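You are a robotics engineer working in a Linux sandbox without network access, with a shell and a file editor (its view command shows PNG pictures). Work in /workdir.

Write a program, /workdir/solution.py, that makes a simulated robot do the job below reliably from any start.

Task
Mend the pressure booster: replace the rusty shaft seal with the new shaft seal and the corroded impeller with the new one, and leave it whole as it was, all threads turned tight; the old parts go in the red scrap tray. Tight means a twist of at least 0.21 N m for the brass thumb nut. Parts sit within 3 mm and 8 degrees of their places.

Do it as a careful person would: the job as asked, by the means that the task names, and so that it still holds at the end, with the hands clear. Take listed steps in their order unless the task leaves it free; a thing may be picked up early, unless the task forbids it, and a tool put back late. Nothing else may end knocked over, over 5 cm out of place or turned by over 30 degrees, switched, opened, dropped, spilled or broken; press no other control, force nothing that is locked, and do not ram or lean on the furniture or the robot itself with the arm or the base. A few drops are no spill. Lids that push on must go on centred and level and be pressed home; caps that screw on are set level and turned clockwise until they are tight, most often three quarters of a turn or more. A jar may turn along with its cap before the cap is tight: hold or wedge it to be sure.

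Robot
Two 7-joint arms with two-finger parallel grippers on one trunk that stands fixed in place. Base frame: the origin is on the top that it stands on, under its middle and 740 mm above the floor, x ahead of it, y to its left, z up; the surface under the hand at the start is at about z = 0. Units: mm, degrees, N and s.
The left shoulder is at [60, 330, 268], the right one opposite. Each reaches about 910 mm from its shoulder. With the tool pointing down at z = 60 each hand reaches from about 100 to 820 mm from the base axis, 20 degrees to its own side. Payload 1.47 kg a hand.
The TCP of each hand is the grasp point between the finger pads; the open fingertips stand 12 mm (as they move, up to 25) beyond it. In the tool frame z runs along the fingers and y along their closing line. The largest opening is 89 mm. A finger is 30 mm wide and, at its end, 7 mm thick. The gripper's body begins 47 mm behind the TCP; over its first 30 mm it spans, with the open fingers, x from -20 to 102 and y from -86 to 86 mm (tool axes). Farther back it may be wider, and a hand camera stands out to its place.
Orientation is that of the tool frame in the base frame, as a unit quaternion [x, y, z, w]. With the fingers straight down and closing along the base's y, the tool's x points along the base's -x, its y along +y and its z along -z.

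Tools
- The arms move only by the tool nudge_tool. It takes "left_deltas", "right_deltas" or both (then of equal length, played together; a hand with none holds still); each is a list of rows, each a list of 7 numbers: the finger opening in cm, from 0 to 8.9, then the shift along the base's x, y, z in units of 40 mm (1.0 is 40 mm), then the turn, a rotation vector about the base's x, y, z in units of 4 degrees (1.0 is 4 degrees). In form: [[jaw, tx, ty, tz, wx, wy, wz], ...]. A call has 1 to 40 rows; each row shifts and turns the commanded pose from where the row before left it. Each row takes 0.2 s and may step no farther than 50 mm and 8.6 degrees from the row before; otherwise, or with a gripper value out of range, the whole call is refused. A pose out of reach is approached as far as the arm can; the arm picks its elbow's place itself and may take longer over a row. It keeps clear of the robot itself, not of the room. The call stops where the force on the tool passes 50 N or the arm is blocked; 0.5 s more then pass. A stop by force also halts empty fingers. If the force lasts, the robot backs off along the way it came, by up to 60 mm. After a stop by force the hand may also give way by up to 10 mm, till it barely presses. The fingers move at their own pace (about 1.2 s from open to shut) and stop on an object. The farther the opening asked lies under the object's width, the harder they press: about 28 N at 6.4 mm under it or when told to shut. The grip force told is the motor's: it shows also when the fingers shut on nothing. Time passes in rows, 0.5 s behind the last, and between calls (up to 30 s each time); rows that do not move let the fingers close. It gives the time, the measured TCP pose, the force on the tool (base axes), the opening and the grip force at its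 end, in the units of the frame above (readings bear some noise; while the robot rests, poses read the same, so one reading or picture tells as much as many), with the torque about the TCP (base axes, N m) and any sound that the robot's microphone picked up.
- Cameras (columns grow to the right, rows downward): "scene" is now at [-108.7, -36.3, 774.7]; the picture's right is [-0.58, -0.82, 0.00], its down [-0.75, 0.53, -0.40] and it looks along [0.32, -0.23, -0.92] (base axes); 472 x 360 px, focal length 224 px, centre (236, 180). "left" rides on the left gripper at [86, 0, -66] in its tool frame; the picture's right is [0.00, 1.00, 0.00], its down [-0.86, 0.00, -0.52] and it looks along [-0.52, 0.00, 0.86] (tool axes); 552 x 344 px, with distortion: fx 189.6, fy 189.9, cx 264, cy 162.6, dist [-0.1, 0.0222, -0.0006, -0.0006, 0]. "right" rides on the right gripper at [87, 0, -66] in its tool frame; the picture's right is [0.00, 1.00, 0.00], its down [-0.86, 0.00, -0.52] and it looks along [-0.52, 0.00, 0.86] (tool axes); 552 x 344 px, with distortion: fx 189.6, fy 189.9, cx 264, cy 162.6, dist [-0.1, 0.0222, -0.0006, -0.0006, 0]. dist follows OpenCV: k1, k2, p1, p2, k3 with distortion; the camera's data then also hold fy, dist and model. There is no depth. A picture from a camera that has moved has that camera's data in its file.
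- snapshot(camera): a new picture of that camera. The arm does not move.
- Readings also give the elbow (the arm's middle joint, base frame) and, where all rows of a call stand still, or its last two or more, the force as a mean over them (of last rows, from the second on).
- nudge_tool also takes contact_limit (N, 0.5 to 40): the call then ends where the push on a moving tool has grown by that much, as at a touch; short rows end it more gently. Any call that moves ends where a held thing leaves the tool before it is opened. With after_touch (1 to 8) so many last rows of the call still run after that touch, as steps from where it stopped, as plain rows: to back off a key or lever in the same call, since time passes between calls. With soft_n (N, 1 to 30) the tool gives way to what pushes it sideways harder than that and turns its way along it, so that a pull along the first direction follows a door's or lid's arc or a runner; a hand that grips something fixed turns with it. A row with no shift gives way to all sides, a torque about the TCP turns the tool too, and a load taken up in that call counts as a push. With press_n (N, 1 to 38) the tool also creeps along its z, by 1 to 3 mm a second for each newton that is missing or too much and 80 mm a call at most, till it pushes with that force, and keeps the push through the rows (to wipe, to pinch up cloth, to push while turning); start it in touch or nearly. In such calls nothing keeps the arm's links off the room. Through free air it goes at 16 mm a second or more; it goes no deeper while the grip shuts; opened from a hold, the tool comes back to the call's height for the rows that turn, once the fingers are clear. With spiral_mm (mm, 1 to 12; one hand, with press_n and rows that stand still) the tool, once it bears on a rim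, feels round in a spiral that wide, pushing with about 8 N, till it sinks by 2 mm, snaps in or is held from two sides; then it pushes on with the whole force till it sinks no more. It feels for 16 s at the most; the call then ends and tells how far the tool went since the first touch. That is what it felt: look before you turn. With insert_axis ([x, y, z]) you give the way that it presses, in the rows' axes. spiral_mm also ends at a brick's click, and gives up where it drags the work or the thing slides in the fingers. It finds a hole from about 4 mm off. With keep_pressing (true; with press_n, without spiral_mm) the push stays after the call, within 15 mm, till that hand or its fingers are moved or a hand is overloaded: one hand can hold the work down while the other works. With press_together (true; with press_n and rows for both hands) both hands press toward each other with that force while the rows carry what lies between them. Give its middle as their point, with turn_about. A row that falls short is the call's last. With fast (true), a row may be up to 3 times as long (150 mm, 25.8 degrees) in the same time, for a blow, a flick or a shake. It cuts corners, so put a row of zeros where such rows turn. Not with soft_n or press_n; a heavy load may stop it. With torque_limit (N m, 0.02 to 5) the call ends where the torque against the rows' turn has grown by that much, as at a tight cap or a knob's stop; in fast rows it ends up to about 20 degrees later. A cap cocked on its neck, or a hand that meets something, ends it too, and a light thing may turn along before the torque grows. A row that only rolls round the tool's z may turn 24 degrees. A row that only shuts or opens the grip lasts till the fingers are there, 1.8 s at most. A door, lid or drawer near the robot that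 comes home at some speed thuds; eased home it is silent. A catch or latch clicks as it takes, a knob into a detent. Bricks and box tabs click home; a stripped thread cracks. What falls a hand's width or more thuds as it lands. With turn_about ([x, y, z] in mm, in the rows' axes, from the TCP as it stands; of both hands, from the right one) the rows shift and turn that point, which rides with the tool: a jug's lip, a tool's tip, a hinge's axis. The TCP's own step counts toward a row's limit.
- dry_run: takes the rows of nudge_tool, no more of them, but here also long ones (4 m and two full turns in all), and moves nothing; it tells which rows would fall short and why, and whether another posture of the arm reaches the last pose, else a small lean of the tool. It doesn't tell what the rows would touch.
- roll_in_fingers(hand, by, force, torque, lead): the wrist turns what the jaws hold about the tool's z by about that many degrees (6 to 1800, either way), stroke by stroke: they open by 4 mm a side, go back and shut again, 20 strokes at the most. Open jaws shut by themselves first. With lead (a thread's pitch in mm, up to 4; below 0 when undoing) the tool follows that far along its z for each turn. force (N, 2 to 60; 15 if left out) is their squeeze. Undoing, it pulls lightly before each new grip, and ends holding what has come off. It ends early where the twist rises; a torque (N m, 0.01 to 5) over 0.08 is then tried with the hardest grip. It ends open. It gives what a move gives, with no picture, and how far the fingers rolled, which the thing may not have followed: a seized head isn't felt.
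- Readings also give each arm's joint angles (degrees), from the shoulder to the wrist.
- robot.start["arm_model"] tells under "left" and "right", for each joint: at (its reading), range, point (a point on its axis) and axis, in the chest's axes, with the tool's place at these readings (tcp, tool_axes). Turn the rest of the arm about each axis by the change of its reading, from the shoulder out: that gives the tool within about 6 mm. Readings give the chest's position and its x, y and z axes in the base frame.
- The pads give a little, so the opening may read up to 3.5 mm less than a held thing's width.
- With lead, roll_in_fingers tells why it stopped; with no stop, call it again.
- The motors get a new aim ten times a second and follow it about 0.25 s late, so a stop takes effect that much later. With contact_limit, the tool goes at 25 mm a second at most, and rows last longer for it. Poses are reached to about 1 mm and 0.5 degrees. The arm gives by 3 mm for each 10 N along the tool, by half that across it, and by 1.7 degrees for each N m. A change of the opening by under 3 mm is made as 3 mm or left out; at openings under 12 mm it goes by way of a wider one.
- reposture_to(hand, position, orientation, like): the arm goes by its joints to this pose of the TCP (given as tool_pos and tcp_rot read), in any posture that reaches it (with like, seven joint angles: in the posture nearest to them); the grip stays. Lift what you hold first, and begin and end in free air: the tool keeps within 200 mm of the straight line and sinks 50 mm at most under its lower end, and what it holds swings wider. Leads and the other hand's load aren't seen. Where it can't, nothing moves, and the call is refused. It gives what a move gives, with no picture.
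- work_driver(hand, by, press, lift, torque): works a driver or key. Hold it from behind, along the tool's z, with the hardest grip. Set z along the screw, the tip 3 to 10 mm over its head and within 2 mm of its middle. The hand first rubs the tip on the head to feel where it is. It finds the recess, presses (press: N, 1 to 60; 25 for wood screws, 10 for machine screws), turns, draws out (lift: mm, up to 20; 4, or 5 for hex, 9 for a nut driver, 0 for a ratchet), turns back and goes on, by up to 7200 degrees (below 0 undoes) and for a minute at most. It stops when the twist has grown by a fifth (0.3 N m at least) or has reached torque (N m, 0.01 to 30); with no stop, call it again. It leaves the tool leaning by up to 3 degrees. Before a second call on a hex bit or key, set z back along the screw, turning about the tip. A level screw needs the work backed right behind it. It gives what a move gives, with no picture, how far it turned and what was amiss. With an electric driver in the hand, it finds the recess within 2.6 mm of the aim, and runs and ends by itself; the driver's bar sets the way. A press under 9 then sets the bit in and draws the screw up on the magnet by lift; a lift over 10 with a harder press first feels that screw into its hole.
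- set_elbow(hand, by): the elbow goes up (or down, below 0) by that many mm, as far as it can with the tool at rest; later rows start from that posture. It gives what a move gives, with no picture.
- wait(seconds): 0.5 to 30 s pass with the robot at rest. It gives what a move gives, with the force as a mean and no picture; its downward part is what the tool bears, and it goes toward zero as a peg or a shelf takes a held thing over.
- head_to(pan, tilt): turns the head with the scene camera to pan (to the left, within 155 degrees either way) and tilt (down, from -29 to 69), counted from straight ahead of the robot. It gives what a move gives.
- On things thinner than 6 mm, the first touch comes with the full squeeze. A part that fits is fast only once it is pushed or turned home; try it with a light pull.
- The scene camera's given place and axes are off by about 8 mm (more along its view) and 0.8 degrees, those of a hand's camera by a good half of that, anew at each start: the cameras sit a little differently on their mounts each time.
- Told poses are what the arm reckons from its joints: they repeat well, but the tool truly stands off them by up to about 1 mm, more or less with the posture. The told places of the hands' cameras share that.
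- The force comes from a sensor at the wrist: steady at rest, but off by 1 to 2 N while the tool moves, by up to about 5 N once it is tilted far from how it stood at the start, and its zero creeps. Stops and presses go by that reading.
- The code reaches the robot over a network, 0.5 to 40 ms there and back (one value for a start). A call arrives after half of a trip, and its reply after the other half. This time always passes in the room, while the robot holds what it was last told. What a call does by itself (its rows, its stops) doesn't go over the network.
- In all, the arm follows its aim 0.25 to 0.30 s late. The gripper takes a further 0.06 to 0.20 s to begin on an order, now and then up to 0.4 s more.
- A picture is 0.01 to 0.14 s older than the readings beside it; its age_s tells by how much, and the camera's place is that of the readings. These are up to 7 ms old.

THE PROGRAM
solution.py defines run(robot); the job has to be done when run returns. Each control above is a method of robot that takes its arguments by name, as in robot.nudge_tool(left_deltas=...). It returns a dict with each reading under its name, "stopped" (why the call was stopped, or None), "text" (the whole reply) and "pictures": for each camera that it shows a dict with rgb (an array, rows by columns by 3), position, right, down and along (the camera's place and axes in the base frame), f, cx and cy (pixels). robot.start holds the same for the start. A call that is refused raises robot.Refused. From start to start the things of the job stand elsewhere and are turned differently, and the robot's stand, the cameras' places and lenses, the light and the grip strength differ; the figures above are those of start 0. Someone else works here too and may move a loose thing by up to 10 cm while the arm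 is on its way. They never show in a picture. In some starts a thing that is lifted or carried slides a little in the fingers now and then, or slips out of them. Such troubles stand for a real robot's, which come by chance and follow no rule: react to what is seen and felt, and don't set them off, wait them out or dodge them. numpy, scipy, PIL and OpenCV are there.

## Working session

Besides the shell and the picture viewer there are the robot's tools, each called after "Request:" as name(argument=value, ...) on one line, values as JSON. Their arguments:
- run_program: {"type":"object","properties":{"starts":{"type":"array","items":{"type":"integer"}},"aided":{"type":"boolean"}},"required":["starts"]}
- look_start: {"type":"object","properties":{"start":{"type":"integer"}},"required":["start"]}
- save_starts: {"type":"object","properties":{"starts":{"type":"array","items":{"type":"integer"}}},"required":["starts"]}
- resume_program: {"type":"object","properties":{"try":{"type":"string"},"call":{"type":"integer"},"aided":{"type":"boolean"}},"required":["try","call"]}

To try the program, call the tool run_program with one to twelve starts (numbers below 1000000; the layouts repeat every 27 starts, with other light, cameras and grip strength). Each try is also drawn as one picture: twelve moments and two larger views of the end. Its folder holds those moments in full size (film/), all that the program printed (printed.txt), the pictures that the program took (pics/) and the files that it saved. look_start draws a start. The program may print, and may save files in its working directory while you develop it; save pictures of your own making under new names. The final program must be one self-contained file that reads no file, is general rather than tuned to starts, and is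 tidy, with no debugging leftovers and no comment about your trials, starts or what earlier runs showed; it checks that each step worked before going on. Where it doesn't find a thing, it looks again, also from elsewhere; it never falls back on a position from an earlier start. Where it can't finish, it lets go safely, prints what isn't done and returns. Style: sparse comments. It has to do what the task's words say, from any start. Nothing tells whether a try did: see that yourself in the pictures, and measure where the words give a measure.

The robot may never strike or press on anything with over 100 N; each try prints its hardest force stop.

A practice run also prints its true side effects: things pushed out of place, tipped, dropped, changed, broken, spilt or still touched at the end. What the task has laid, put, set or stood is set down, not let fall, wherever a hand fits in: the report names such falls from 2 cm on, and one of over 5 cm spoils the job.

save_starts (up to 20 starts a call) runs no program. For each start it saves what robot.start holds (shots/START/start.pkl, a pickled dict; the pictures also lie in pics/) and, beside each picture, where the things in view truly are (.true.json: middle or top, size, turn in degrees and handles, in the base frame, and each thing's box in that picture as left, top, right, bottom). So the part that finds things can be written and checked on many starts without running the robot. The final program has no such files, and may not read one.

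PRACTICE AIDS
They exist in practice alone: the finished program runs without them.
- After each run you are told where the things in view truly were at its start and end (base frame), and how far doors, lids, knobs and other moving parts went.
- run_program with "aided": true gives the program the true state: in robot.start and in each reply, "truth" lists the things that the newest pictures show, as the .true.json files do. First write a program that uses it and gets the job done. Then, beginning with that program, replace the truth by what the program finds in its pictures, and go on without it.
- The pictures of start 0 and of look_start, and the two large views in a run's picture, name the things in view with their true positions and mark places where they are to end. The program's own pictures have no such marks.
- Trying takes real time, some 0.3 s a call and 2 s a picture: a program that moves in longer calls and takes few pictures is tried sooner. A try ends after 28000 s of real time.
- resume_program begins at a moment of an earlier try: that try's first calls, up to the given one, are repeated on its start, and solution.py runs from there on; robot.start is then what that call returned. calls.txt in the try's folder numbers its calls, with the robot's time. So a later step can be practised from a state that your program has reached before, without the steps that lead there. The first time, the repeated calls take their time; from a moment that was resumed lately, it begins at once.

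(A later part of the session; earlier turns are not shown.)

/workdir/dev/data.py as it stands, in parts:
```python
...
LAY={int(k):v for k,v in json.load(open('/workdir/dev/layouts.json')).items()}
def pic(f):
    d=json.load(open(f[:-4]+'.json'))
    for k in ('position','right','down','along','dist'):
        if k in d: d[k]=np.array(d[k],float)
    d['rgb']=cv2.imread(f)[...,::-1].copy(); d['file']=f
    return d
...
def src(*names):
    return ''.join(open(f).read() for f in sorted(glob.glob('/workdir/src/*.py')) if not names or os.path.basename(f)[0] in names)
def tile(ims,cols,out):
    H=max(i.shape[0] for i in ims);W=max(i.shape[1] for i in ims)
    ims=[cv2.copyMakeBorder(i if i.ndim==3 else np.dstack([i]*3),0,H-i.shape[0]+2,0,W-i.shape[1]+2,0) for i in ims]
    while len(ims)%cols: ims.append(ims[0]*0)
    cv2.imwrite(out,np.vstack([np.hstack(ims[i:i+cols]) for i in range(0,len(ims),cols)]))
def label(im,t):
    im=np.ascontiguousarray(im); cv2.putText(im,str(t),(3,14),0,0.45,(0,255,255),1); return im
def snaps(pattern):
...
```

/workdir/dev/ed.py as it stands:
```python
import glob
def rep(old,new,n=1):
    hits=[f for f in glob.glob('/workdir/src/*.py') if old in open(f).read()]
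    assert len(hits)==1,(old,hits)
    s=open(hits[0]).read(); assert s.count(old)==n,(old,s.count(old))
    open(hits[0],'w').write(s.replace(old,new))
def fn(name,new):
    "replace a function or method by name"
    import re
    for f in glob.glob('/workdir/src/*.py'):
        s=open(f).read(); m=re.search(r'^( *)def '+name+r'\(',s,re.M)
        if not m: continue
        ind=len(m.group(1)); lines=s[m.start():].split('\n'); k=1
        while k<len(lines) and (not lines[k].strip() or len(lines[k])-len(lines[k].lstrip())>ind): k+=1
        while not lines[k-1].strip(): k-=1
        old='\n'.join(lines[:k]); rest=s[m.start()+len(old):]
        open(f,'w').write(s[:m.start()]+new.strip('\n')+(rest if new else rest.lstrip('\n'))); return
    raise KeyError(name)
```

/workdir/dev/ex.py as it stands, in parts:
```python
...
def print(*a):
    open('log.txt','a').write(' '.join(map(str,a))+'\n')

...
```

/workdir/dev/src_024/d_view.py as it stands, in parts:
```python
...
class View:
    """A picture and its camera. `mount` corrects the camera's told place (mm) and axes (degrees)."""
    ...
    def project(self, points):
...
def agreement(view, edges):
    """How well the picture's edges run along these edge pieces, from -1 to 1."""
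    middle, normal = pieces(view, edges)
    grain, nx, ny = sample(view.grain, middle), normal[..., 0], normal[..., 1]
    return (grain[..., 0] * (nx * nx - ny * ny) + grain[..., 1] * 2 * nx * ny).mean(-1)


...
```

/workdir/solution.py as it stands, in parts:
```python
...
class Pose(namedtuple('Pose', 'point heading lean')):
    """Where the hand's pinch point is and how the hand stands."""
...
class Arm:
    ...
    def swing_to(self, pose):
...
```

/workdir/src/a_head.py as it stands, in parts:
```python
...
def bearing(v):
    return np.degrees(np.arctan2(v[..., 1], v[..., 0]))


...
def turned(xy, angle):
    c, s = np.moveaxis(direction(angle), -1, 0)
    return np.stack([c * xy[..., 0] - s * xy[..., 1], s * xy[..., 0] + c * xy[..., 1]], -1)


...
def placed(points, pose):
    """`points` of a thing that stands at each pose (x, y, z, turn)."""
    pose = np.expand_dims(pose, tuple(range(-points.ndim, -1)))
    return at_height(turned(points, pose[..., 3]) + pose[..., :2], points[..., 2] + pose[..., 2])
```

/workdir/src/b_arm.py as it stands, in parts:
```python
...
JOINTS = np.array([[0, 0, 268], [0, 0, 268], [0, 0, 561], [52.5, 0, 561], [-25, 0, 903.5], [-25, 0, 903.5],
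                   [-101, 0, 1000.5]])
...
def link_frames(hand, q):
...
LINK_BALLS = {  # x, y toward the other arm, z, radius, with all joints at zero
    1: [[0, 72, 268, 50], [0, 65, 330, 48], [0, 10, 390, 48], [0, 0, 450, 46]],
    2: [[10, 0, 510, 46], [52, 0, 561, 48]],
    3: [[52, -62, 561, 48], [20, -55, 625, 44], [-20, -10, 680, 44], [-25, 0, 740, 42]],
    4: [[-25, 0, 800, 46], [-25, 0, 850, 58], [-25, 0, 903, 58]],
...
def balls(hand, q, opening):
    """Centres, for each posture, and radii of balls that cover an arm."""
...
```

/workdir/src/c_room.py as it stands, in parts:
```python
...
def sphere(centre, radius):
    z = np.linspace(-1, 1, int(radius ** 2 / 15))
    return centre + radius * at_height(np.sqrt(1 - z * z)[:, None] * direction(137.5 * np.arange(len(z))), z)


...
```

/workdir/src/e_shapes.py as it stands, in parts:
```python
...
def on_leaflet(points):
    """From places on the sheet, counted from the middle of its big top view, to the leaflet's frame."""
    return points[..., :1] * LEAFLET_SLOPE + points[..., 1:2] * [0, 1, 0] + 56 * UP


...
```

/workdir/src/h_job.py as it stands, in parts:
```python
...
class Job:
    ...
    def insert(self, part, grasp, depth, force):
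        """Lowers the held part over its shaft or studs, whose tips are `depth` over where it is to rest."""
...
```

```bash
cd /workdir && ./at 025_start73 1 12 25 220; echo; ./at 025_start58 1 12 12 220
```

```text
106 stroke.swivel 318.5 [121.2 124.3 196.0] F [-0.2 0.0 -0.3] Tz 0.01 gap 35.9
 # nut [120 125 177] 84 0
107 stroke.swivel 325.5 [120.3 124.3 197.5] F [-0.3 0.0 -0.4] Tz 0.00 gap 35.9
 # nut [120 125 178] -6 0
108 stroke.swivel 332.0 [120.4 124.3 197.8] F [0.0 0.3 -0.3] Tz 0.00 gap 35.9
 # nut [120 125 179] -96 0
109 stroke.swivel 338.9 [120.6 124.1 198.3] F [0.4 0.2 0.1] Tz 0.01 gap 35.9
 # nut [120 125 179] 174 0
110 unscrew.swivel 340.7 [120.8 125.0 197.9] F [0.3 0.2 0.2] Tz 0.00 gap 35.9
111 unscrew.grip 342.0 [120.3 125.0 197.9] F [-2.5 0.2 0.2] Tz 0.00 gap 26.0
112 unscrew.touch 344.5 [120.4 123.5 212.3] F [-0.2 -0.1 -0.6] Tz 0.00 gap 26.0
 # nut [121 123 193] 175 1
113 unscrew.rise 346.2 [120.8 123.6 368.5] F [0.0 -0.4 -1.0] Tz 0.00 gap 26.0
 # nut [121 123 350] 175 0
 > free_spots casing [104.0 544.5] [64.0 604.5] [99.0 669.5] [299.0 -150.5] [269.0 -80.5] [254.0 -340.5]
 > free_spots nut [359.0 199.5] [379.0 64.5] [229.0 -65.5] [389.0 134.5] [314.0 34.5] [294.0 -95.5]
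114 attempt.take_off.unscrew.set_down.carry.hover.travel.swing_to 348.5 [360.0 199.3 369.4] F [-0.2 -0.1 -0.2] Tz 0.00 gap 26.0
 # nut [360 199 350] -156 0
116 attempt.take_off.unscrew.set_down.slide.look SNAP
 > slide nut 0.6 -0.0
117 unscrew.set_down 351.2 [358.3 199.4 72.1] F [-0.1 -0.5 -0.5] Tz 0.01 gap 26.0
 # nut [359 199 53] -156 1
118 unscrew.set_down 352.9 [358.3 199.1 40.2] F [0.2 -0.3 -0.2] Tz 0.00 gap 0.0 STOP8 the held thing left the tool
 # nut [388 171 8] -106 180
PRINT While taking the nuts off: the nut slipped out of the fingers.
119 attempt.recover 354.3 [358.4 199.1 40.2] F [0.1 -0.4 0.0] Tz 0.00 gap 35.9
120 recover.rise 357.3 [358.3 199.1 369.4] F [0.6 0.3 -0.5] Tz 0.00 gap 35.9
121 attempt.recover.seek.look_from.travel.swing_to 360.1 [374.2 211.0 369.0] F [-0.2 0.0 -0.3] Tz 0.00 gap 35.9
122 attempt.recover.seek.look_from.look SNAP
123 attempt.recover.seek.look_from.travel.swing_to 362.5 [349.5 216.9 369.2] F [0.3 0.0 0.1] Tz 0.00 gap 35.9
124 attempt.recover.seek.look_from.look SNAP
125 attempt.recover.seek.look_from.travel.swing_to 364.9 [339.4 193.4 369.1] F [0.2 0.3 0.3] Tz 0.00 gap 35.9
126 attempt.recover.seek.look_from.look SNAP
127 attempt.recover.seek.look_from.travel.swing_to 367.3 [361.0 179.3 369.3] F [-0.2 0.5 -0.2] Tz 0.01 gap 35.9
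128 attempt.recover.seek.look_from.look SNAP
 > search 4 600 1.87 [389.7 170.1 0.0 1.0] 1.73 [239.7 18.2 0.0 -1.0]
 > search 4 75
 > search 4 85
 > search 4 70
 > search 4 45
 > search 4 3
 > search 4 3
 > search 4 3
 > seek nut [389.7 170.1 0.0 1.0]
 > free_spots casing [104.0 544.5] [64.0 604.5] [99.0 669.5] [299.0 -150.5] [269.0 -80.5] [254.0 -340.5]
129 put_aside.pick 368.8 [361.0 179.3 369.2] F [-0.1 0.4 -0.2] Tz 0.00 gap 50.7
130 attempt.take_off.put_aside.pick.approach.hover.travel.swing_to 372.9 [148.9 179.8 369.4] F [0.0 -0.2 0.1] Tz 0.01 gap 50.7
 > approach casing True (306 0)
132 put_aside.pick 374.3 [149.3 179.0 276.3] F [-0.2 -0.2 -0.3] Tz 0.01 gap 50.7
133 pick.settle 375.3 [148.7 179.6 225.8] F [0.2 0.2 -0.1] Tz 0.01 gap 50.7
134 put_aside.pick 377.6 [149.4 179.0 193.4] F [0.2 -0.2 -0.2] Tz 0.00 gap 50.7
135 pick.grip 379.2 [149.3 179.0 193.4] F [-0.1 -0.1 0.0] Tz 0.01 gap 38.0
136 put_aside.pick 383.9 [148.7 179.0 277.5] F [0.0 -0.1 -4.6] Tz 0.00 gap 38.0
 # booster casing [147 180 236] -90 1
137 pick.rise 385.6 [148.8 179.4 369.0] F [0.0 -0.2 -4.7] Tz 0.00 gap 38.0
 # booster casing [147 181 328] -90 1
138 attempt.take_off.put_aside.set_down.carry.hover.travel.swing_to 389.4 [63.7 604.5 369.3] F [0.0 -0.4 -4.1] Tz 0.01 gap 38.0
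 # booster casing [64 602 328] 51 1
140 attempt.take_off.put_aside.set_down.slide.look SNAP
 > slide casing -1.4 0.0
141 put_aside.set_down 391.8 [64.1 603.1 126.0] F [0.3 0.3 -3.7] Tz 0.01 gap 38.0
 # booster casing [65 601 85] 50 1
142 put_aside.set_down 394.1 [64.1 605.4 89.1] F [0.1 0.2 -4.3] Tz 0.00 gap 38.0
 # booster casing [65 603 48] 50 0
143 set_down.touch 396.4 [64.2 605.3 81.2] F [-0.1 -0.4 -2.2] Tz -0.02 gap 38.0 STOP9 touch; the commanded pose now lies on the row's line as far along as the tool got
 # booster casing [65 603 40] 50 0

96 stroke.swivel 255.6 [180.5 175.9 192.3] F [-0.2 -0.1 0.1] Tz 0.00 gap 35.9
97 stroke.swivel 262.6 [180.2 175.9 192.9] F [0.0 -0.3 0.0] Tz 0.01 gap 35.9
98 stroke.swivel 269.6 [180.4 175.2 194.9] F [-0.3 -0.3 -0.1] Tz 0.00 gap 35.9
99 stroke.swivel 276.6 [180.1 175.8 195.0] F [-0.3 -0.3 0.2] Tz -0.01 gap 35.9
100 stroke.swivel 283.6 [180.4 176.5 196.0] F [-0.2 -0.1 0.1] Tz 0.01 gap 35.9
101 stroke.swivel 290.5 [180.1 175.1 196.7] F [-0.4 -0.4 0.0] Tz 0.00 gap 35.9
102 stroke.swivel 297.3 [180.1 176.3 198.1] F [-0.1 -0.1 -0.1] Tz 0.00 gap 35.9
103 stroke.swivel 304.3 [180.0 175.4 198.8] F [-0.2 -0.1 -0.1] Tz 0.00 gap 35.9
104 unscrew.swivel 306.2 [180.7 175.8 197.8] F [-0.5 -0.3 0.0] Tz 0.00 gap 35.9
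105 unscrew.grip 307.8 [180.6 175.7 197.8] F [-1.0 -0.8 0.1] Tz 0.00 gap 25.7
106 unscrew.touch 310.4 [180.1 176.2 212.2] F [-0.2 -0.4 -0.8] Tz 0.00 gap 25.7
107 unscrew.rise 312.2 [179.9 176.4 369.1] F [-0.3 -0.3 -0.6] Tz 0.00 gap 25.7
 > free_spots casing [72.2 620.5] [-177.8 475.5] [242.2 -239.5] [242.2 -309.5] [142.2 645.5] [52.2 550.5]
 > free_spots nut [-72.8 160.5] [-12.8 120.5] [207.2 -189.5] [202.2 -259.5] [-127.8 440.5] [-7.8 -144.5]
108 attempt.take_off.unscrew.set_down.carry.hover.travel.swing_to 315.3 [207.2 -190.4 368.5] F [-0.3 -0.3 0.0] Tz 0.01 gap 0.0 heard: thud thud stopped (left hand): the held thing left the tool
PRINT While taking the nuts off: the nut slipped out of the fingers.
109 attempt.recover 316.6 [207.2 -190.4 368.5] F [-0.3 -0.4 0.0] Tz 0.01 gap 35.9
110 attempt.recover.seek.look_from.travel.swing_to 319.9 [227.0 -195.2 369.1] F [-0.3 0.0 0.1] Tz 0.00 gap 35.9
111 attempt.recover.seek.look_from.look SNAP
 # nut [247 -220 8] 158 180
112 attempt.recover.seek.look_from.travel.swing_to 322.4 [215.2 -172.0 368.7] F [-0.4 -0.4 -0.1] Tz 0.00 gap 35.9
113 attempt.recover.seek.look_from.look SNAP
114 attempt.recover.seek.look_from.travel.swing_to 324.9 [190.9 -179.2 369.0] F [-0.1 -0.3 0.0] Tz 0.00 gap 35.9
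115 attempt.recover.seek.look_from.look SNAP
116 attempt.recover.seek.look_from.travel.swing_to 327.4 [193.4 -204.6 369.0] F [-0.3 0.0 0.1] Tz 0.00 gap 35.9
117 attempt.recover.seek.look_from.look SNAP
 > search 4 600 1.89 [246.0 -220.1 0.0 1.0] 1.87 [240.4 -109.5 0.0 1.0]
 > search 4 75
 > search 4 85
 > search 4 70
 > search 4 45
 > search 4 3
 > search 4 3
 > search 4 3
 > seek nut [246.0 -220.1 0.0 1.0]
 > free_spots casing [72.2 620.5] [-177.8 475.5] [242.2 -344.5] [142.2 645.5] [52.2 550.5] [-177.8 550.5]
118 put_aside.pick 328.8 [193.4 -204.6 368.8] F [-0.3 -0.4 -0.1] Tz 0.00 gap 50.7
119 attempt.take_off.put_aside.pick.approach.hover.travel.swing_to 332.8 [152.1 120.4 368.8] F [-0.5 -0.2 0.1] Tz 0.01 gap 50.7
 > approach casing True (126 0)
```

```bash
cd /workdir && cat > /tmp/s.py <<'E'
import sys; sys.path.insert(0,'/workdir/dev')
from data import *
exec(src())
ims=[]
for s in snaps('025*'):
    if s['part'] in ('new seal','rusty seal') and ('pick.look' in s['where'] or 'slide' in s['where']) and s['run'][-2:] in('54','59','72'):
        v=View(pic(s['file']),np.array(s['mount']))
        t=[t for t in s['truth'] if 'seal' in t['name'] and s['part'].split()[0] in t['name']]
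        if not t: continue
        c=v.project(np.array(t[0]['centre'],float)).astype(int)
        im=cv2.imread(s['file']); r=45
        ims.append(label(cv2.resize(im[max(0,c[1]-r):c[1]+r,c[0]-r:c[0]+r],None,fx=3,fy=3,interpolation=cv2.INTER_CUBIC),s['where'][-18:]))
print(t)
tile(ims[:10],5,'v/a.png')
E
python3 /tmp/s.py; cat dev/ex.py | head -60
```

```text
[{'name': 'new shaft seal', 'centre': [149.0, 180.0, 198.0], 'size': [28.0, 27.0, 22.0], 'yaw': -108.0, 'tilt': 0, 'foot_top_z': [186.0, 209.0]}]
import numpy as np, cv2
from scipy.spatial.transform import Rotation as Rot

def print(*a):
    open('log.txt','a').write(' '.join(map(str,a))+'\n')

def R_of(yaw, pitch=0):
    return Rot.from_euler('z', yaw, degrees=True) * Rot.from_euler('y', 180 + pitch, degrees=True)

class A:
    def __init__(s, robot):
        s.seen = set(); s.r = robot; s.st = robot.start
        s.jaw = {h: s.st[h + '_finger_gap'] / 10 for h in ('left', 'right')}
    def rep(s, h, tag=''):
        st = s.st
        extra = [l for l in st['text'].split('\n') if not l.startswith(('t:', 'left_', 'right_', 'chest', 'head', 'left joints allow', 'right joints allow', 'stops so'))]
        print(tag, st['t'], st[h+'_tool_pos'], 'F', st[h+'_force'], 'T', st[h+'_torque'], 'gap', st[h+'_finger_gap'], st[h+'_gripper_force'], 'q', np.round(st[h+'_joint angles']).astype(int).tolist(), extra)
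        s.truth(st)
    def truth(s, r):
        for t in r.get('truth', []):
            if any(k in t['name'] for k in ('float', 'strip', 'leaflet', 'scrap')): continue
            line = ' '.join(str(v) for k, v in t.items() if k not in ('box','size')).replace('.0','')
            if line not in s.seen: print('      ', line); s.seen.add(line)
    def go(s, h, p, R=None, jaw=None, step=40, **kw):
        if jaw is not None: s.jaw[h] = jaw
        p0 = np.array(s.st[h + '_tool_pos']); R0 = Rot.from_quat(s.st[h + '_tcp_rot'])
        if R is None: R = R0
        d = np.array(p, float) - p0; w = (R * R0.inv()).as_rotvec(degrees=True)
        n = int(max(1, np.ceil(np.linalg.norm(d) / step), np.ceil(np.linalg.norm(w) / 8)))
        rows = [[s.jaw[h], *(d / n / 40), *(w / n / 4)]] * n
        s.st = s.r.nudge_tool(**{h + '_deltas': rows}, **kw)
        s.rep(h, 'go')
    def rows(s, h, rows, **kw):
        s.jaw[h] = rows[-1][0]
        s.st = s.r.nudge_tool(**{h + '_deltas': rows}, **kw)
        s.rep(h, 'rows')
    def grip(s, h, jaw):
        s.rows(h, [[jaw, 0, 0, 0, 0, 0, 0]] * 2)
    def call(s, name, h, **kw):
        s.st = getattr(s.r, name)(hand=h, **kw)
        s.rep(h, name)
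    def snap(s, c, show=()):
        r = s.r.snapshot(camera=c)
        s.truth(r)
        return r

def undo(a, h, x, y, az):
    a.go(h, [x, y, 240], R_of(az+180), jaw=3.8)
    a.go(h, [x, y, 240], R_of(az+180-135))
    a.go(h, [x, y, 191.5])
    a.go(h, [x, y, 191.5])
    for s in range(9):
        dz = 1.25*22.5/360/40
        rows = [[2.0,0,0,0,0,0,0]] + [[2.0,0,0,dz,0,0,22.5/4]]*(12 if s < 8 else 6)
        if s < 8: rows += [[3.6,0,0,0,0,0,0]] + [[3.6,0,0,0,0,0,-22.5/4]]*12
        a.rows(h, rows)
    p = a.st[h+'_tool_pos']
    a.go(h, [p[0], p[1], p[2]+20], step=2, contact_limit=6)
    a.go(h, [p[0], p[1], 260])
```

View /workdir/v/a.png

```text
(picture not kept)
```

```bash
cd /workdir && grep -n -m3 -i "leaflet" runs/025_start78/log.txt | cut -c1-200; grep -n "> search" runs/025_start78/log.txt | sed -n 13,18p; grep -n "blocked" runs/025_start78/log.txt | cut -c1-420; grep -n "reach_stud \[" runs/025_start78/log.txt; python3 - <<'E'
import sys; sys.path.insert(0,'dev')
from data import *
print(LAY[24])
for s in snaps('025_start78')[:12]:
    for t in s['truth']:
        if 'leaflet' in t['name']: print(s['n'],t)
E
```

```text
14:        # booster leaflet [-171, -433, 133] 76 0
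102:        # booster leaflet [-175, -416, 133] 76 0
113:        # booster leaflet [-181, -399, 133] 75 0
46:    > search 10 600 1.99 [223.7, 176.6, 0.0, 164.0] 1.99 [223.7, 176.6, 0.0, 164.0]
47:    > search 10 500 1.71 [270.4, -311.6, 0.0, 170.0] 0.87 [266.7, -325.4, 0.0, 131.0]
49:    > search 10 500 1.92 [112.3, -44.1, 0.0, 1.0] 1.38 [-7.7, -63.5, 0.0, 1.0]
51:    > search 10 500 1.27 [-84.3, -320.4, 0.0, 165.0] 0.79 [-142.3, -468.4, 0.0, 36.0]
216:    > search 4 600 1.86 [156.0, 34.0, 0.0, 1.0] 1.55 [271.7, -314.1, 0.0, 1.0]
217:    > search 4 75
101:59 attempt.take_off.unscrew.stroke.swivel.move 145.0 [178.2, -235.8, 188.6] F [0.0, 0.0, 0.4] Tz -0.01 gap 36.0 q7 70 the right upper arm leant on something, up to 55 N hardest press of base, trunk or arm so far: 53 N stopped in row 6 (right hand): the arm was blocked (upper arm on something outside); the commanded pose is now the measured one [15.6, -78.6, 17.4, 170.3, 16.9, 88.6, 70.0]
103:PRINT While taking the nuts off: the arm stopped in row 6 (right hand): the arm was blocked (upper arm on something outside); the commanded pose is now the measured one.
111:69 attempt.take_off.unscrew.stroke.swivel.move 156.7 [177.3, -234.5, 188.6] F [0.0, 0.3, 0.0] Tz -0.01 gap 36.0 q7 71 the right upper arm leant on something, up to 53 N hardest press of base, trunk or arm so far: 53 N stopped in row 6 (right hand): the arm was blocked (upper arm on something outside); the commanded pose is now the measured one [12.9, -79.6, 19.6, 170.1, 19.2, 89.6, 70.8]
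114:PRINT While taking the nuts off: the arm stopped in row 6 (right hand): the arm was blocked (upper arm on something outside); the commanded pose is now the measured one.
122:79 attempt.take_off.unscrew.stroke.swivel.move 167.8 [179.8, -235.0, 190.8] F [0.7, 0.5, 0.1] Tz 0.00 gap 26.8 q7 82 the right upper arm leant on something, up to 19 N hardest press of base, trunk or arm so far: 53 N stopped in row 7 (right hand): the arm was blocked; the commanded pose is now the measured one [3.7, -83.5, 25.5, 169.3, 24.9, 92.9, 82.4]
125:PRINT While taking the nuts off: the arm stopped in row 7 (right hand): the arm was blocked; the commanded pose is now the measured one.
54:    > reach_stud [89.7, -180.2, 171.5] 78.8 0 270.0
98:    > reach_stud [179.6, -235.7, 171.5] 38.2 0 270.0
108:    > reach_stud [179.6, -235.7, 171.5] 38.2 0 270.0
119:    > reach_stud [179.6, -235.7, 171.5] 38.2 0 270.0
130:    > reach_stud [179.6, -235.7, 171.5] 38.2 0 270.0
176:    > reach_stud [180.0, -125.2, 171.5] 59.6 0 270.0
467:    > reach_stud [89.7, -180.2, 171.5] 78.8 0 270.0
535:    > reach_stud [179.6, -235.7, 171.5] 38.2 0 270.0
{'dir': 'runs/022_start51', 'pump': [152.0, -180.0, 180.0], 'seal': [113.0, -44.0, 129.0], 'imp': [271.0, -312.0, -12.0], 'tray': [226.0, 178.0, 74.0], 'leaf': [-171.0, -433.0, 76.0], 'flo': [-78.0, 40.0, 101.0], 'bs': [-178.0, -100.0, 87.0], 'gs': None}
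6 {'name': 'booster leaflet', 'centre': [-171.0, -433.0, 133.0], 'size': [420.0, 193.0, 265.0], 'yaw': 76.0, 'tilt': 0, 'foot_top_z': [0.0, 265.0]}
8 {'name': 'booster leaflet', 'centre': [-171.0, -433.0, 133.0], 'size': [420.0, 193.0, 265.0], 'yaw': 76.0, 'tilt': 0, 'foot_top_z': [0.0, 265.0]}
22 {'name': 'booster leaflet', 'centre': [-171.0, -433.0, 133.0], 'size': [420.0, 193.0, 265.0], 'yaw': 76.0, 'tilt': 0, 'foot_top_z': [0.0, 265.0]}
```

```bash
cd /workdir && cat > /tmp/s.py <<'E'
import sys; sys.path.insert(0,'dev')
from data import *
exec(src())
np.set_printoptions(precision=0,suppress=True,linewidth=200)
leaf=np.array([-84.3,-320.4,0,165.])
sheet=placed(on_leaflet(np.array([[-64,-86,0],[241,-86,0],[241,338,0],[-64,338,0.]])),leaf)
print(sheet, sheet.mean(0))
for q,c in (([15.6,-78.6,17.4,170.3,16.9,88.6,70],[-175,-416,76]),([12.9,-79.6,19.6,170.1,19.2,89.6,70.8],[-181,-399,75]),([3.7,-83.5,25.5,169.3,24.9,92.9,82.4],[-210,-373,75])):
    C,R=balls('right',np.array([q]),36)
    loc=turned(C[0,:10,:2]-c[:2],-c[2])
    print(np.c_[loc,C[0,:10,2],R[:10]].T)
print(np.c_[turned(sheet[:,:2]-[-171,-433],-76),sheet[:,2]])
E
python3 /tmp/s.py; grep leaflet runs/025_start78/log.txt | head; ls runs/025_start78/film
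```

```text
[[ -31. -246.    1.]
 [-178. -206.  265.]
 [-288. -616.  265.]
 [-141. -655.    1.]] [-160. -431.  133.]
[[ 203.  167.   90.   52.   27.   17.  -33.   16.   92.  134.]
 [-172. -122.  -98.  -52.   -1.   42.    9.  -37.  -55.  -99.]
 [ 268.  280.  292.  304.  325.  375.  394.  420.  443.  442.]
 [  50.   48.   48.   46.   46.   48.   48.   44.   44.   42.]]
[[ 193.  158.   82.   45.   21.   14.  -36.   12.   89.  129.]
 [-181. -131. -104.  -57.   -5.   40.   10.  -37.  -55. -101.]
 [ 268.  279.  290.  301.  321.  369.  390.  417.  439.  439.]
 [  50.   48.   48.   46.   46.   48.   48.   44.   44.   42.]]
[[ 180.  153.   82.   53.   39.   41.  -11.   32.  107.  141.]
 [-227. -170. -132.  -78.  -22.   28.    8.  -42.  -69. -119.]
 [ 268.  275.  282.  289.  304.  348.  375.  405.  425.  428.]
 [  50.   48.   48.   46.   46.   48.   48.   44.   44.   42.]]
[[ 216.  -90.    1.]
 [ 218.   62.  265.]
 [-206.   69.  265.]
 [-208.  -83.    1.]]
        # booster leaflet [-171, -433, 133] 76 0
        # booster leaflet [-175, -416, 133] 76 0
        # booster leaflet [-181, -399, 133] 75 0
        # booster leaflet [-205, -376, 133] 77 0
        # booster leaflet [-210, -373, 133] 78 0
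00_0s.png
01_61s.png
02_102s.png
03_163s.png
04_239s.png
05_391s.png
06_548s.png
07_799s.png
08_934s.png
09_1150s.png
10_1346s.png
11_1646s.png
```

```bash
cd /workdir && cat > /tmp/s.py <<'E'
import sys; sys.path.insert(0,'dev')
from data import *
exec(src())
np.set_printoptions(precision=0,suppress=True,linewidth=200)
for q in ([15.6,-78.6,17.4,170.3,16.9,88.6,70],[12.9,-79.6,19.6,170.1,19.2,89.6,70.8],[3.7,-83.5,25.5,169.3,24.9,92.9,82.4]):
    f,t,tool=link_frames('right',np.array([q])); print(t,bearing(tool[0,:,0]), f[3][0]@JOINTS[3]+f[3][1])
E
python3 /tmp/s.py; ./lg 025_start78 52 60 200;./lg 025_start78 78 100 200 | grep -v "# nut"; python3 -c "
import cv2
a=[cv2.imread('runs/025_start78/film/'+f) for f in ('02_102s.png','03_163s.png')]; print(a[0].shape)
import numpy as np
cv2.imwrite('v/a.png',np.hstack(a))"
```

```text
[[ 178. -236.  189.]] -51.50569594321878 [[-211. -389.  375.]]
[[ 177. -235.  189.]] -54.59311470986329 [[-216. -375.  370.]]
[[ 180. -235.  191.]] -74.13388651210796 [[-227. -326.  348.]]
52 take_off.unscrew 137.9 [231.4 -20.2 369.5] F [-0.3 0.1 -0.3] Tz 0.00 gap 36.0
53 attempt.take_off.unscrew.reach_stud.hover.travel.swing_to 139.6 [179.0 -235.9 368.9] F [-0.1 0.1 0.1] Tz -0.01 gap 36.0
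 > reach_stud [179.6 -235.7 171.5] 38.2 0 270.0
57 unscrew.settle 141.2 [180.0 -236.1 220.6] F [-0.1 0.0 -0.1] Tz -0.01 gap 36.0
58 take_off.unscrew 142.6 [179.8 -235.1 190.1] F [-0.3 0.2 -0.2] Tz 0.00 gap 36.0
59 stroke.swivel 145.0 [178.2 -235.8 188.6] F [0.0 0.0 0.4] Tz -0.01 gap 36.0 the right upper arm leant on something up to 55 N hardest press of base trunk or arm so far: 53 N STOP6 the arm was blocke
 # booster leaflet [-175 -416 133] 76 0
PRINT While taking the nuts off: the arm STOP6 the arm was blocked (upper arm on something outside).
60 attempt.recover 146.0 [178.1 -235.8 188.5] F [-0.1 0.1 0.0] Tz -0.01 gap 43.9 hardest press of base trunk or arm so far: 53 N
78 take_off.unscrew 166.0 [179.3 -235.5 190.1] F [-0.3 0.1 -0.1] Tz -0.01 gap 36.0 hardest press of base trunk or arm so far: 53 N
79 stroke.swivel 167.8 [179.8 -235.0 190.8] F [0.7 0.5 0.1] Tz 0.00 gap 26.8 the right upper arm leant on something up to 19 N hardest press of base trunk or arm so far: 53 N STOP7 the arm was blocked
 # blue nozzle strip [-176 -86 8] 85 0
 # booster leaflet [-205 -376 133] 77 0
PRINT While taking the nuts off: the arm STOP7 the arm was blocked.
80 attempt.recover 169.0 [179.8 -235.0 190.7] F [-0.2 0.1 -0.2] Tz -0.01 gap 36.4 hardest press of base trunk or arm so far: 53 N
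81 recover.rise 171.2 [179.4 -234.1 369.0] F [-0.2 0.3 -0.4] Tz 0.00 gap 36.4 hardest press of base trunk or arm so far: 53 N
82 take_off.unscrew 172.0 [178.8 -234.2 368.6] F [-0.4 0.2 -0.4] Tz 0.00 gap 36.4 hardest press of base trunk or arm so far: 53 N
83 attempt.take_off.unscrew.reach_stud.hover.travel.swing_to 174.8 [179.6 -235.6 368.7] F [-0.2 0.2 -0.1] Tz -0.01 gap 36.4 hardest press of base trunk or arm so far: 53 N
 > reach_stud [179.6 -235.7 171.5] 38.2 0 270.0
87 unscrew.settle 176.4 [180.1 -235.8 220.7] F [-0.1 0.3 -0.2] Tz -0.01 gap 36.4 hardest press of base trunk or arm so far: 53 N
88 take_off.unscrew 177.7 [179.5 -235.7 190.8] F [-0.2 0.1 -0.1] Tz -0.01 gap 36.4 hardest press of base trunk or arm so far: 53 N
89 stroke.swivel 183.3 [179.4 -236.2 191.3] F [-0.1 0.3 -0.4] Tz -0.01 gap 36.0 hardest press of base trunk or arm so far: 53 N
 # blue nozzle strip [-177 -85 8] 85 0
 # booster leaflet [-210 -373 133] 78 0
90 stroke.swivel 190.3 [179.5 -235.3 193.1] F [-0.4 0.4 -0.3] Tz -0.01 gap 36.0 hardest press of base trunk or arm so far: 53 N
91 stroke.swivel 196.8 [179.8 -235.2 192.7] F [-0.1 0.2 -0.3] Tz -0.01 gap 36.0 hardest press of base trunk or arm so far: 53 N
92 stroke.swivel 204.0 [179.3 -236.2 194.5] F [-0.2 0.2 -0.3] Tz -0.01 gap 36.0 hardest press of base trunk or arm so far: 53 N
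93 stroke.swivel 211.2 [179.7 -235.3 194.9] F [-0.3 0.0 -0.3] Tz -0.01 gap 36.0 hardest press of base trunk or arm so far: 53 N
94 stroke.swivel 217.7 [179.9 -235.7 196.8] F [-0.3 0.2 -0.4] Tz -0.01 gap 36.0 hardest press of base trunk or arm so far: 53 N
95 stroke.swivel 224.5 [179.5 -235.8 196.8] F [-0.3 0.1 -0.3] Tz -0.01 gap 36.0 hardest press of base trunk or arm so far: 53 N
96 stroke.swivel 231.7 [179.8 -236.5 197.7] F [-0.3 0.1 -0.5] Tz -0.01 gap 36.0 hardest press of base trunk or arm so far: 53 N
97 stroke.swivel 238.7 [179.0 -235.1 198.6] F [-0.2 0.2 -0.3] Tz -0.01 gap 36.0 hardest press of base trunk or arm so far: 53 N
98 unscrew.swivel 240.4 [179.4 -235.3 197.9] F [0.0 0.2 -0.2] Tz 0.00 gap 36.0 hardest press of base trunk or arm so far: 53 N
99 unscrew.grip 242.0 [179.5 -235.3 198.0] F [0.1 0.1 0.0] Tz 0.00 gap 25.9 hardest press of base trunk or arm so far: 53 N
100 unscrew.touch 244.6 [179.4 -235.5 212.4] F [-0.3 0.1 -0.9] Tz 0.00 gap 25.9 hardest press of base trunk or arm so far: 53 N
(400, 640, 3)
```

View /workdir/v/a.png

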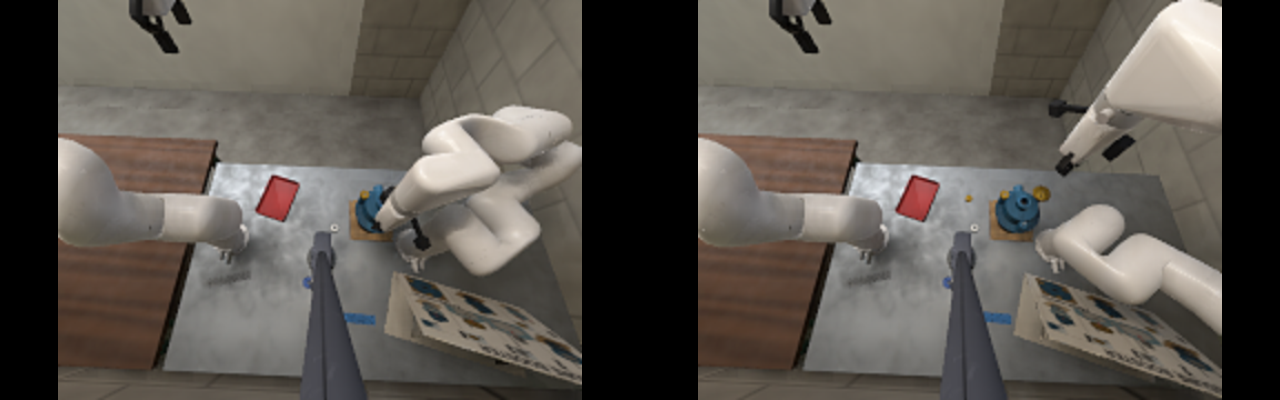

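```bash
cd /workdir && cat > /tmp/s.py <<'E'
import sys; sys.path.insert(0,'dev')
from data import *
exec(src())
ims=[]
for run in ('025_start78','025_start59','025_start69','025_start58'):
    S=snaps(run); cands=[]
    for s in S:
        if s['cam']=='scene' or s['n']>58 and '78' in run: continue
        t=[t for t in s['truth'] if 'leaflet' in t['name']]
        if not t: continue
        t=t[0]; v=View(pic(s['file']),np.array(S[-1]['mount']))
        loc=turned(v.eye[:2]-t['centre'][:2],-t['yaw'])
        pose=np.r_[t['centre'][:2],0,t['yaw']]
        e=np.sign(loc[0])*210
        P=v.project(placed(np.array([[e,-96,0],[e,96,0],[e,96,265],[e,-96,265.]]),pose))
        vis=((P>0)&(P<[552,300])).all(1).sum()
        cands.append((vis*100+abs(loc[0])/5,s,P))
    _,s,P=max(cands,key=lambda c:c[0])
    im=cv2.imread(s['file']); cv2.polylines(im,[P.astype(np.int32)],True,(0,255,0),1)
    ims.append(label(im,run+' %d'%s['n']))
tile(ims,2,'v/a.png')
E
python3 /tmp/s.py
```

```text
(no output)
```

View /workdir/v/a.png

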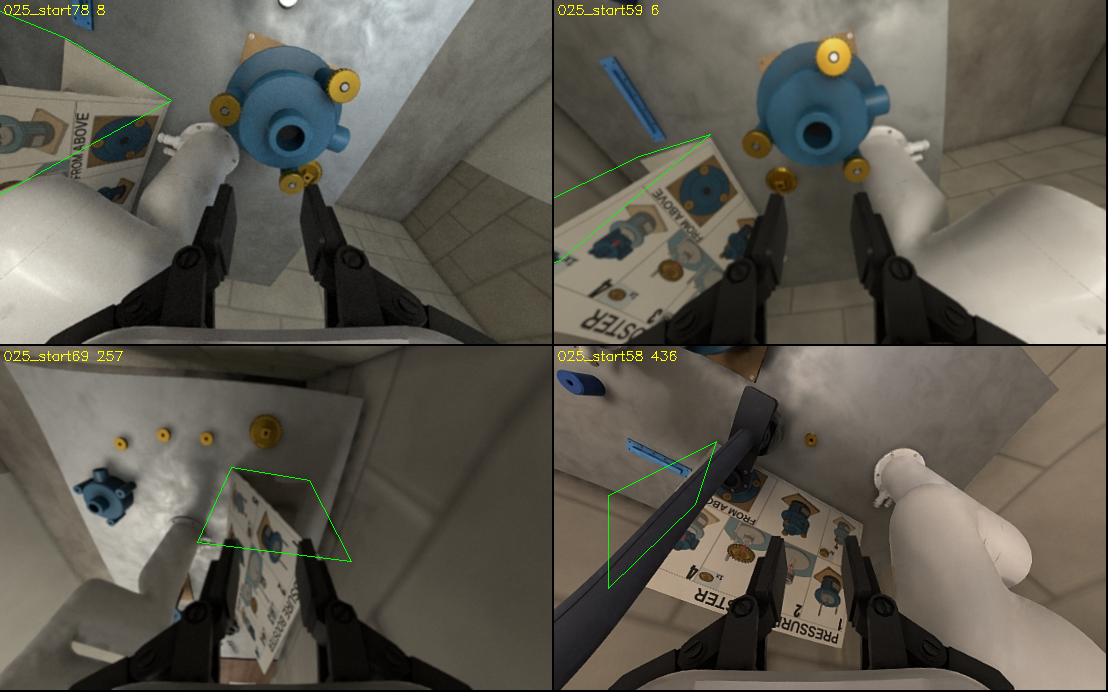

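```bash
cd /workdir && cat > /tmp/s.py <<'E'
import sys; sys.path.insert(0,'dev')
from data import *
exec(src())
V=[]
for d in sorted(glob.glob('runs/025*')):
    S=snaps(os.path.basename(d))
    for s in S[:12]:
        t=[t for t in s['truth'] if 'leaflet' in t['name']]
        if s['cam']=='scene' or not t or s['n']>40: continue
        V.append((View(pic(s['file']),np.array(S[-1]['mount'])),np.r_[t[0]['centre'][:2],0,t[0]['yaw']],s['run'],t[0]['size']))
print(len(V),{(v[2][-2:],*v[3]) for v in V})
xs=np.linspace(-190,190,12)[:,None]+[-1,1]
def line(y,z): return np.stack([xs,0*xs+y,0*xs+z],-1)
for ys,zs in ((range(-110,-70,3),range(0,16,3)),(range(0,90,3),range(245,280,4))):
    R=[(np.mean([agreement(v,placed(line(y,z),p)) for v,p,*_ in V]),y,z) for y in ys for z in zs]
    print(sorted(R)[-5:])
E
python3 /tmp/s.py
```

```text
42 {('70', 420.0, 193.0, 265.0), ('69', 420.0, 193.0, 265.0), ('72', 420.0, 193.0, 265.0), ('71', 420.0, 193.0, 265.0), ('54', 420.0, 193.0, 265.0), ('55', 420.0, 193.0, 265.0), ('73', 420.0, 193.0, 265.0), ('57', 420.0, 193.0, 265.0), ('78', 420.0, 193.0, 265.0), ('58', 420.0, 193.0, 265.0), ('65', 420.0, 193.0, 265.0), ('59', 420.0, 193.0, 265.0)}
[(np.float32(0.52268696), -92, 0), (np.float32(0.5332377), -98, 9), (np.float32(0.55199766), -95, 0), (np.float32(0.5707343), -95, 6), (np.float32(0.5755691), -95, 3)]
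[(np.float32(0.120163806), 63, 265), (np.float32(0.123285145), 57, 265), (np.float32(0.12677452), 54, 269), (np.float32(0.12717152), 51, 269), (np.float32(0.13782485), 60, 265)]
```

```bash
cd /workdir && mkdir -p exp && cat > exp/leaf.py <<'E'
def run(robot):
    L=Arm(robot,'left'); R=Arm(robot,'right')
    print(R['joint angles'].tolist(), robot.start['right_elbow'])
    robot.head_to(pan=-100,tilt=55); robot.snapshot(camera='scene')
    for p,h,l in (([-260,80,420],90,50),([-200,20,330],90,55)):
        print(L.swing_to(Pose(np.array(p,float),h,l)))
        robot.snapshot(camera='left')
E
cat src/*.py exp/leaf.py > solution.py; sed -n 57,62p runs/025_start78/calls.txt
```

```text
57 141.2 s nudge_tool
58 142.6 s nudge_tool
59 145.0 s nudge_tool
60 146.0 s nudge_tool
61 147.9 s nudge_tool
62 148.9 s nudge_tool
```

Request:
resume_program(try="025_start78", call=59, aided=true)

```text
start 78: the program ran to its end; ended at 154 s after 6 calls; force stops 0; side effects: pump casing is still touched; picture: runs/026_start78/film.png
truly, at the start (base frame, mm): new shaft seal middle [113.0, -44.0, 11.0], turned 129.0 degrees; new impeller middle [271.0, -312.0, 10.0], turned -12.0 degrees; booster casing middle [153.0, -180.0, 152.0], turned 90.0 degrees; brass thumb nut middle [90.0, -180.0, 172.0], turned 90.0 degrees; brass thumb nut middle [180.0, -235.0, 172.0], turned 90.0 degrees; brass thumb nut middle [180.0, -125.0, 172.0], turned 90.0 degrees; pump scrap top [226.0, 178.0, 4.0], turned 74.0 degrees; red scrap tray middle [226.0, 178.0, 14.0], turned 74.0 degrees
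truly, at the end (base frame, mm): new shaft seal middle [113.0, -44.0, 11.0], turned 129.0 degrees; new impeller middle [271.0, -312.0, 10.0], turned -12.0 degrees; booster casing middle [153.0, -180.0, 152.0], turned 90.0 degrees; brass thumb nut middle [232.0, -20.0, 8.0], turned -9.0 degrees; brass thumb nut middle [180.0, -235.0, 172.0], turned 90.0 degrees; brass thumb nut middle [180.0, -125.0, 172.0], turned 90.0 degrees; pump scrap top [226.0, 178.0, 4.0], turned 74.0 degrees; blue float middle [-78.0, 40.0, 21.0], turned 101.0 degrees; blue nozzle strip middle [-178.0, -100.0, 8.0], turned 87.0 degrees; booster leaflet middle [-175.0, -416.0, 133.0], turned 76.0 degrees
[15.6, -78.6, 17.4, 170.3, 16.9, 88.6, 70.0] [-211.1, -389.3, 375.0]
True
True
```

```bash
cd /workdir && cat > /tmp/s.py <<'E'
import sys; sys.path.insert(0,'dev')
from data import *
exec(src())
C,R=balls('right',np.array([[15.6,-78.6,17.4,170.3,16.9,88.6,70]]),36)
ims=[]
for f in sorted(glob.glob('runs/026_start78/pics/*.png'))[-3:]:
    v=View(pic(f)); im=cv2.resize(cv2.imread(f),None,fx=1.4,fy=1.4,interpolation=cv2.INTER_CUBIC)
    for c,r in list(zip(C[0],R))[:10]:
        P=v.project(sphere(c,r))*1.4
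        cv2.polylines(im,[cv2.convexHull(P.astype(np.int32))],True,(0,255,0),1)
    ims.append(label(im,f[-14:]))
tile(ims,2,'v/a.png')
E
python3 /tmp/s.py
```

```text
(no output)
```

View /workdir/v/a.png

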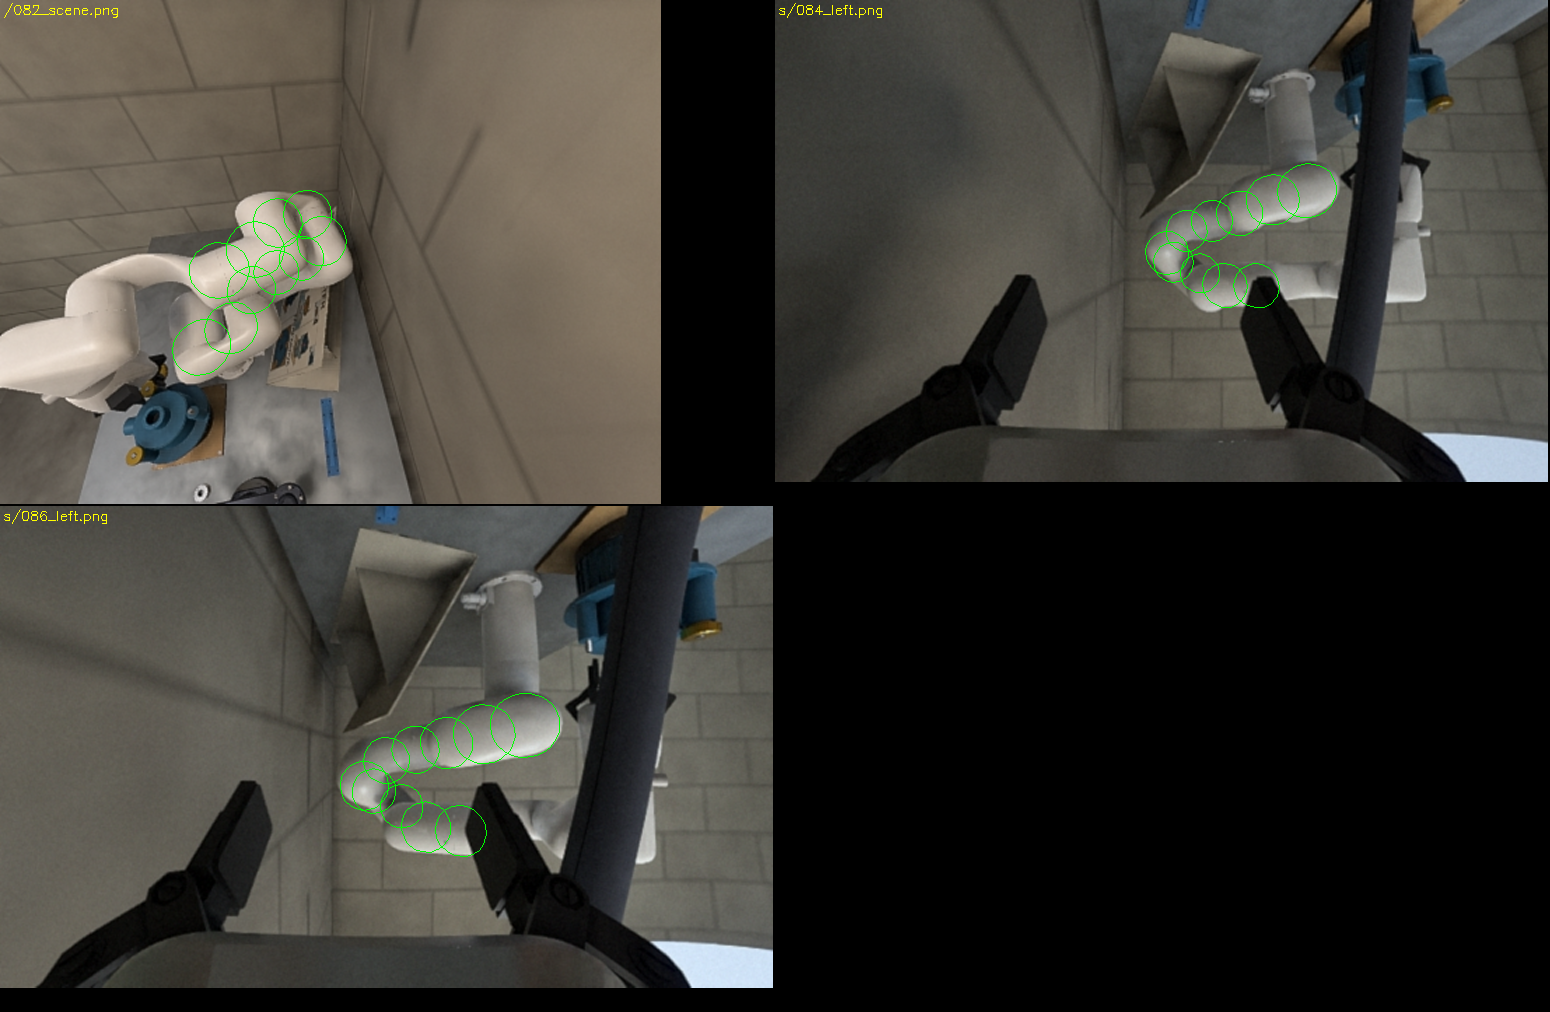

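```bash
cd /workdir && python3 - <<'E'
import sys; sys.path.insert(0,'dev')
from ed import *
rep('''    1: [[0, 72, 268, 50], [0, 65, 330, 48], [0, 10, 390, 48], [0, 0, 450, 46]],
    2: [[10, 0, 510, 46], [52, 0, 561, 48]],
    3: [[52, -62, 561, 48], [20, -55, 625, 44], [-20, -10, 680, 44], [-25, 0, 740, 42]],''',
'''    1: [[0, 72, 268, 50], [0, 72, 330, 48], [0, 60, 375, 48], [0, 0, 400, 48]],
    2: [[0, 0, 455, 46], [5, 5, 500, 48], [10, 55, 520, 48], [52, 62, 561, 50], [52, 0, 561, 48]],
    3: [[52, -62, 561, 48], [10, -60, 605, 46], [-25, -40, 640, 46], [-25, 0, 680, 44], [-25, 0, 740, 42]],''')
E
sed -i 's/\[:10\]/[:20]/; s/fx=1.4,fy=1.4/fx=1.2,fy=1.2/; s/\*1.4/*1.2/; s/\[-3:\]/[-3::2]/' /tmp/s.py; cat >> /tmp/s.py <<'E'
for q,c in (([15.6,-78.6,17.4,170.3,16.9,88.6,70],[-175,-416,76]),([12.9,-79.6,19.6,170.1,19.2,89.6,70.8],[-181,-399,75]),([3.7,-83.5,25.5,169.3,24.9,92.9,82.4],[-205,-376,77]),([38,-76,0,171,0,85,0],[-171,-433,76])):
    C,R=balls('right',np.array([q]),36)
    loc=turned(C[0,:,:2]-c[:2],-c[2])
    print((np.hypot(loc[:,1]-57,C[0,:,2]-265)-R).min())
E
python3 /tmp/s.py
```

```text
2.536652329072375
-0.8242467849409891
2.8636713037399772
49.47443638172636
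```

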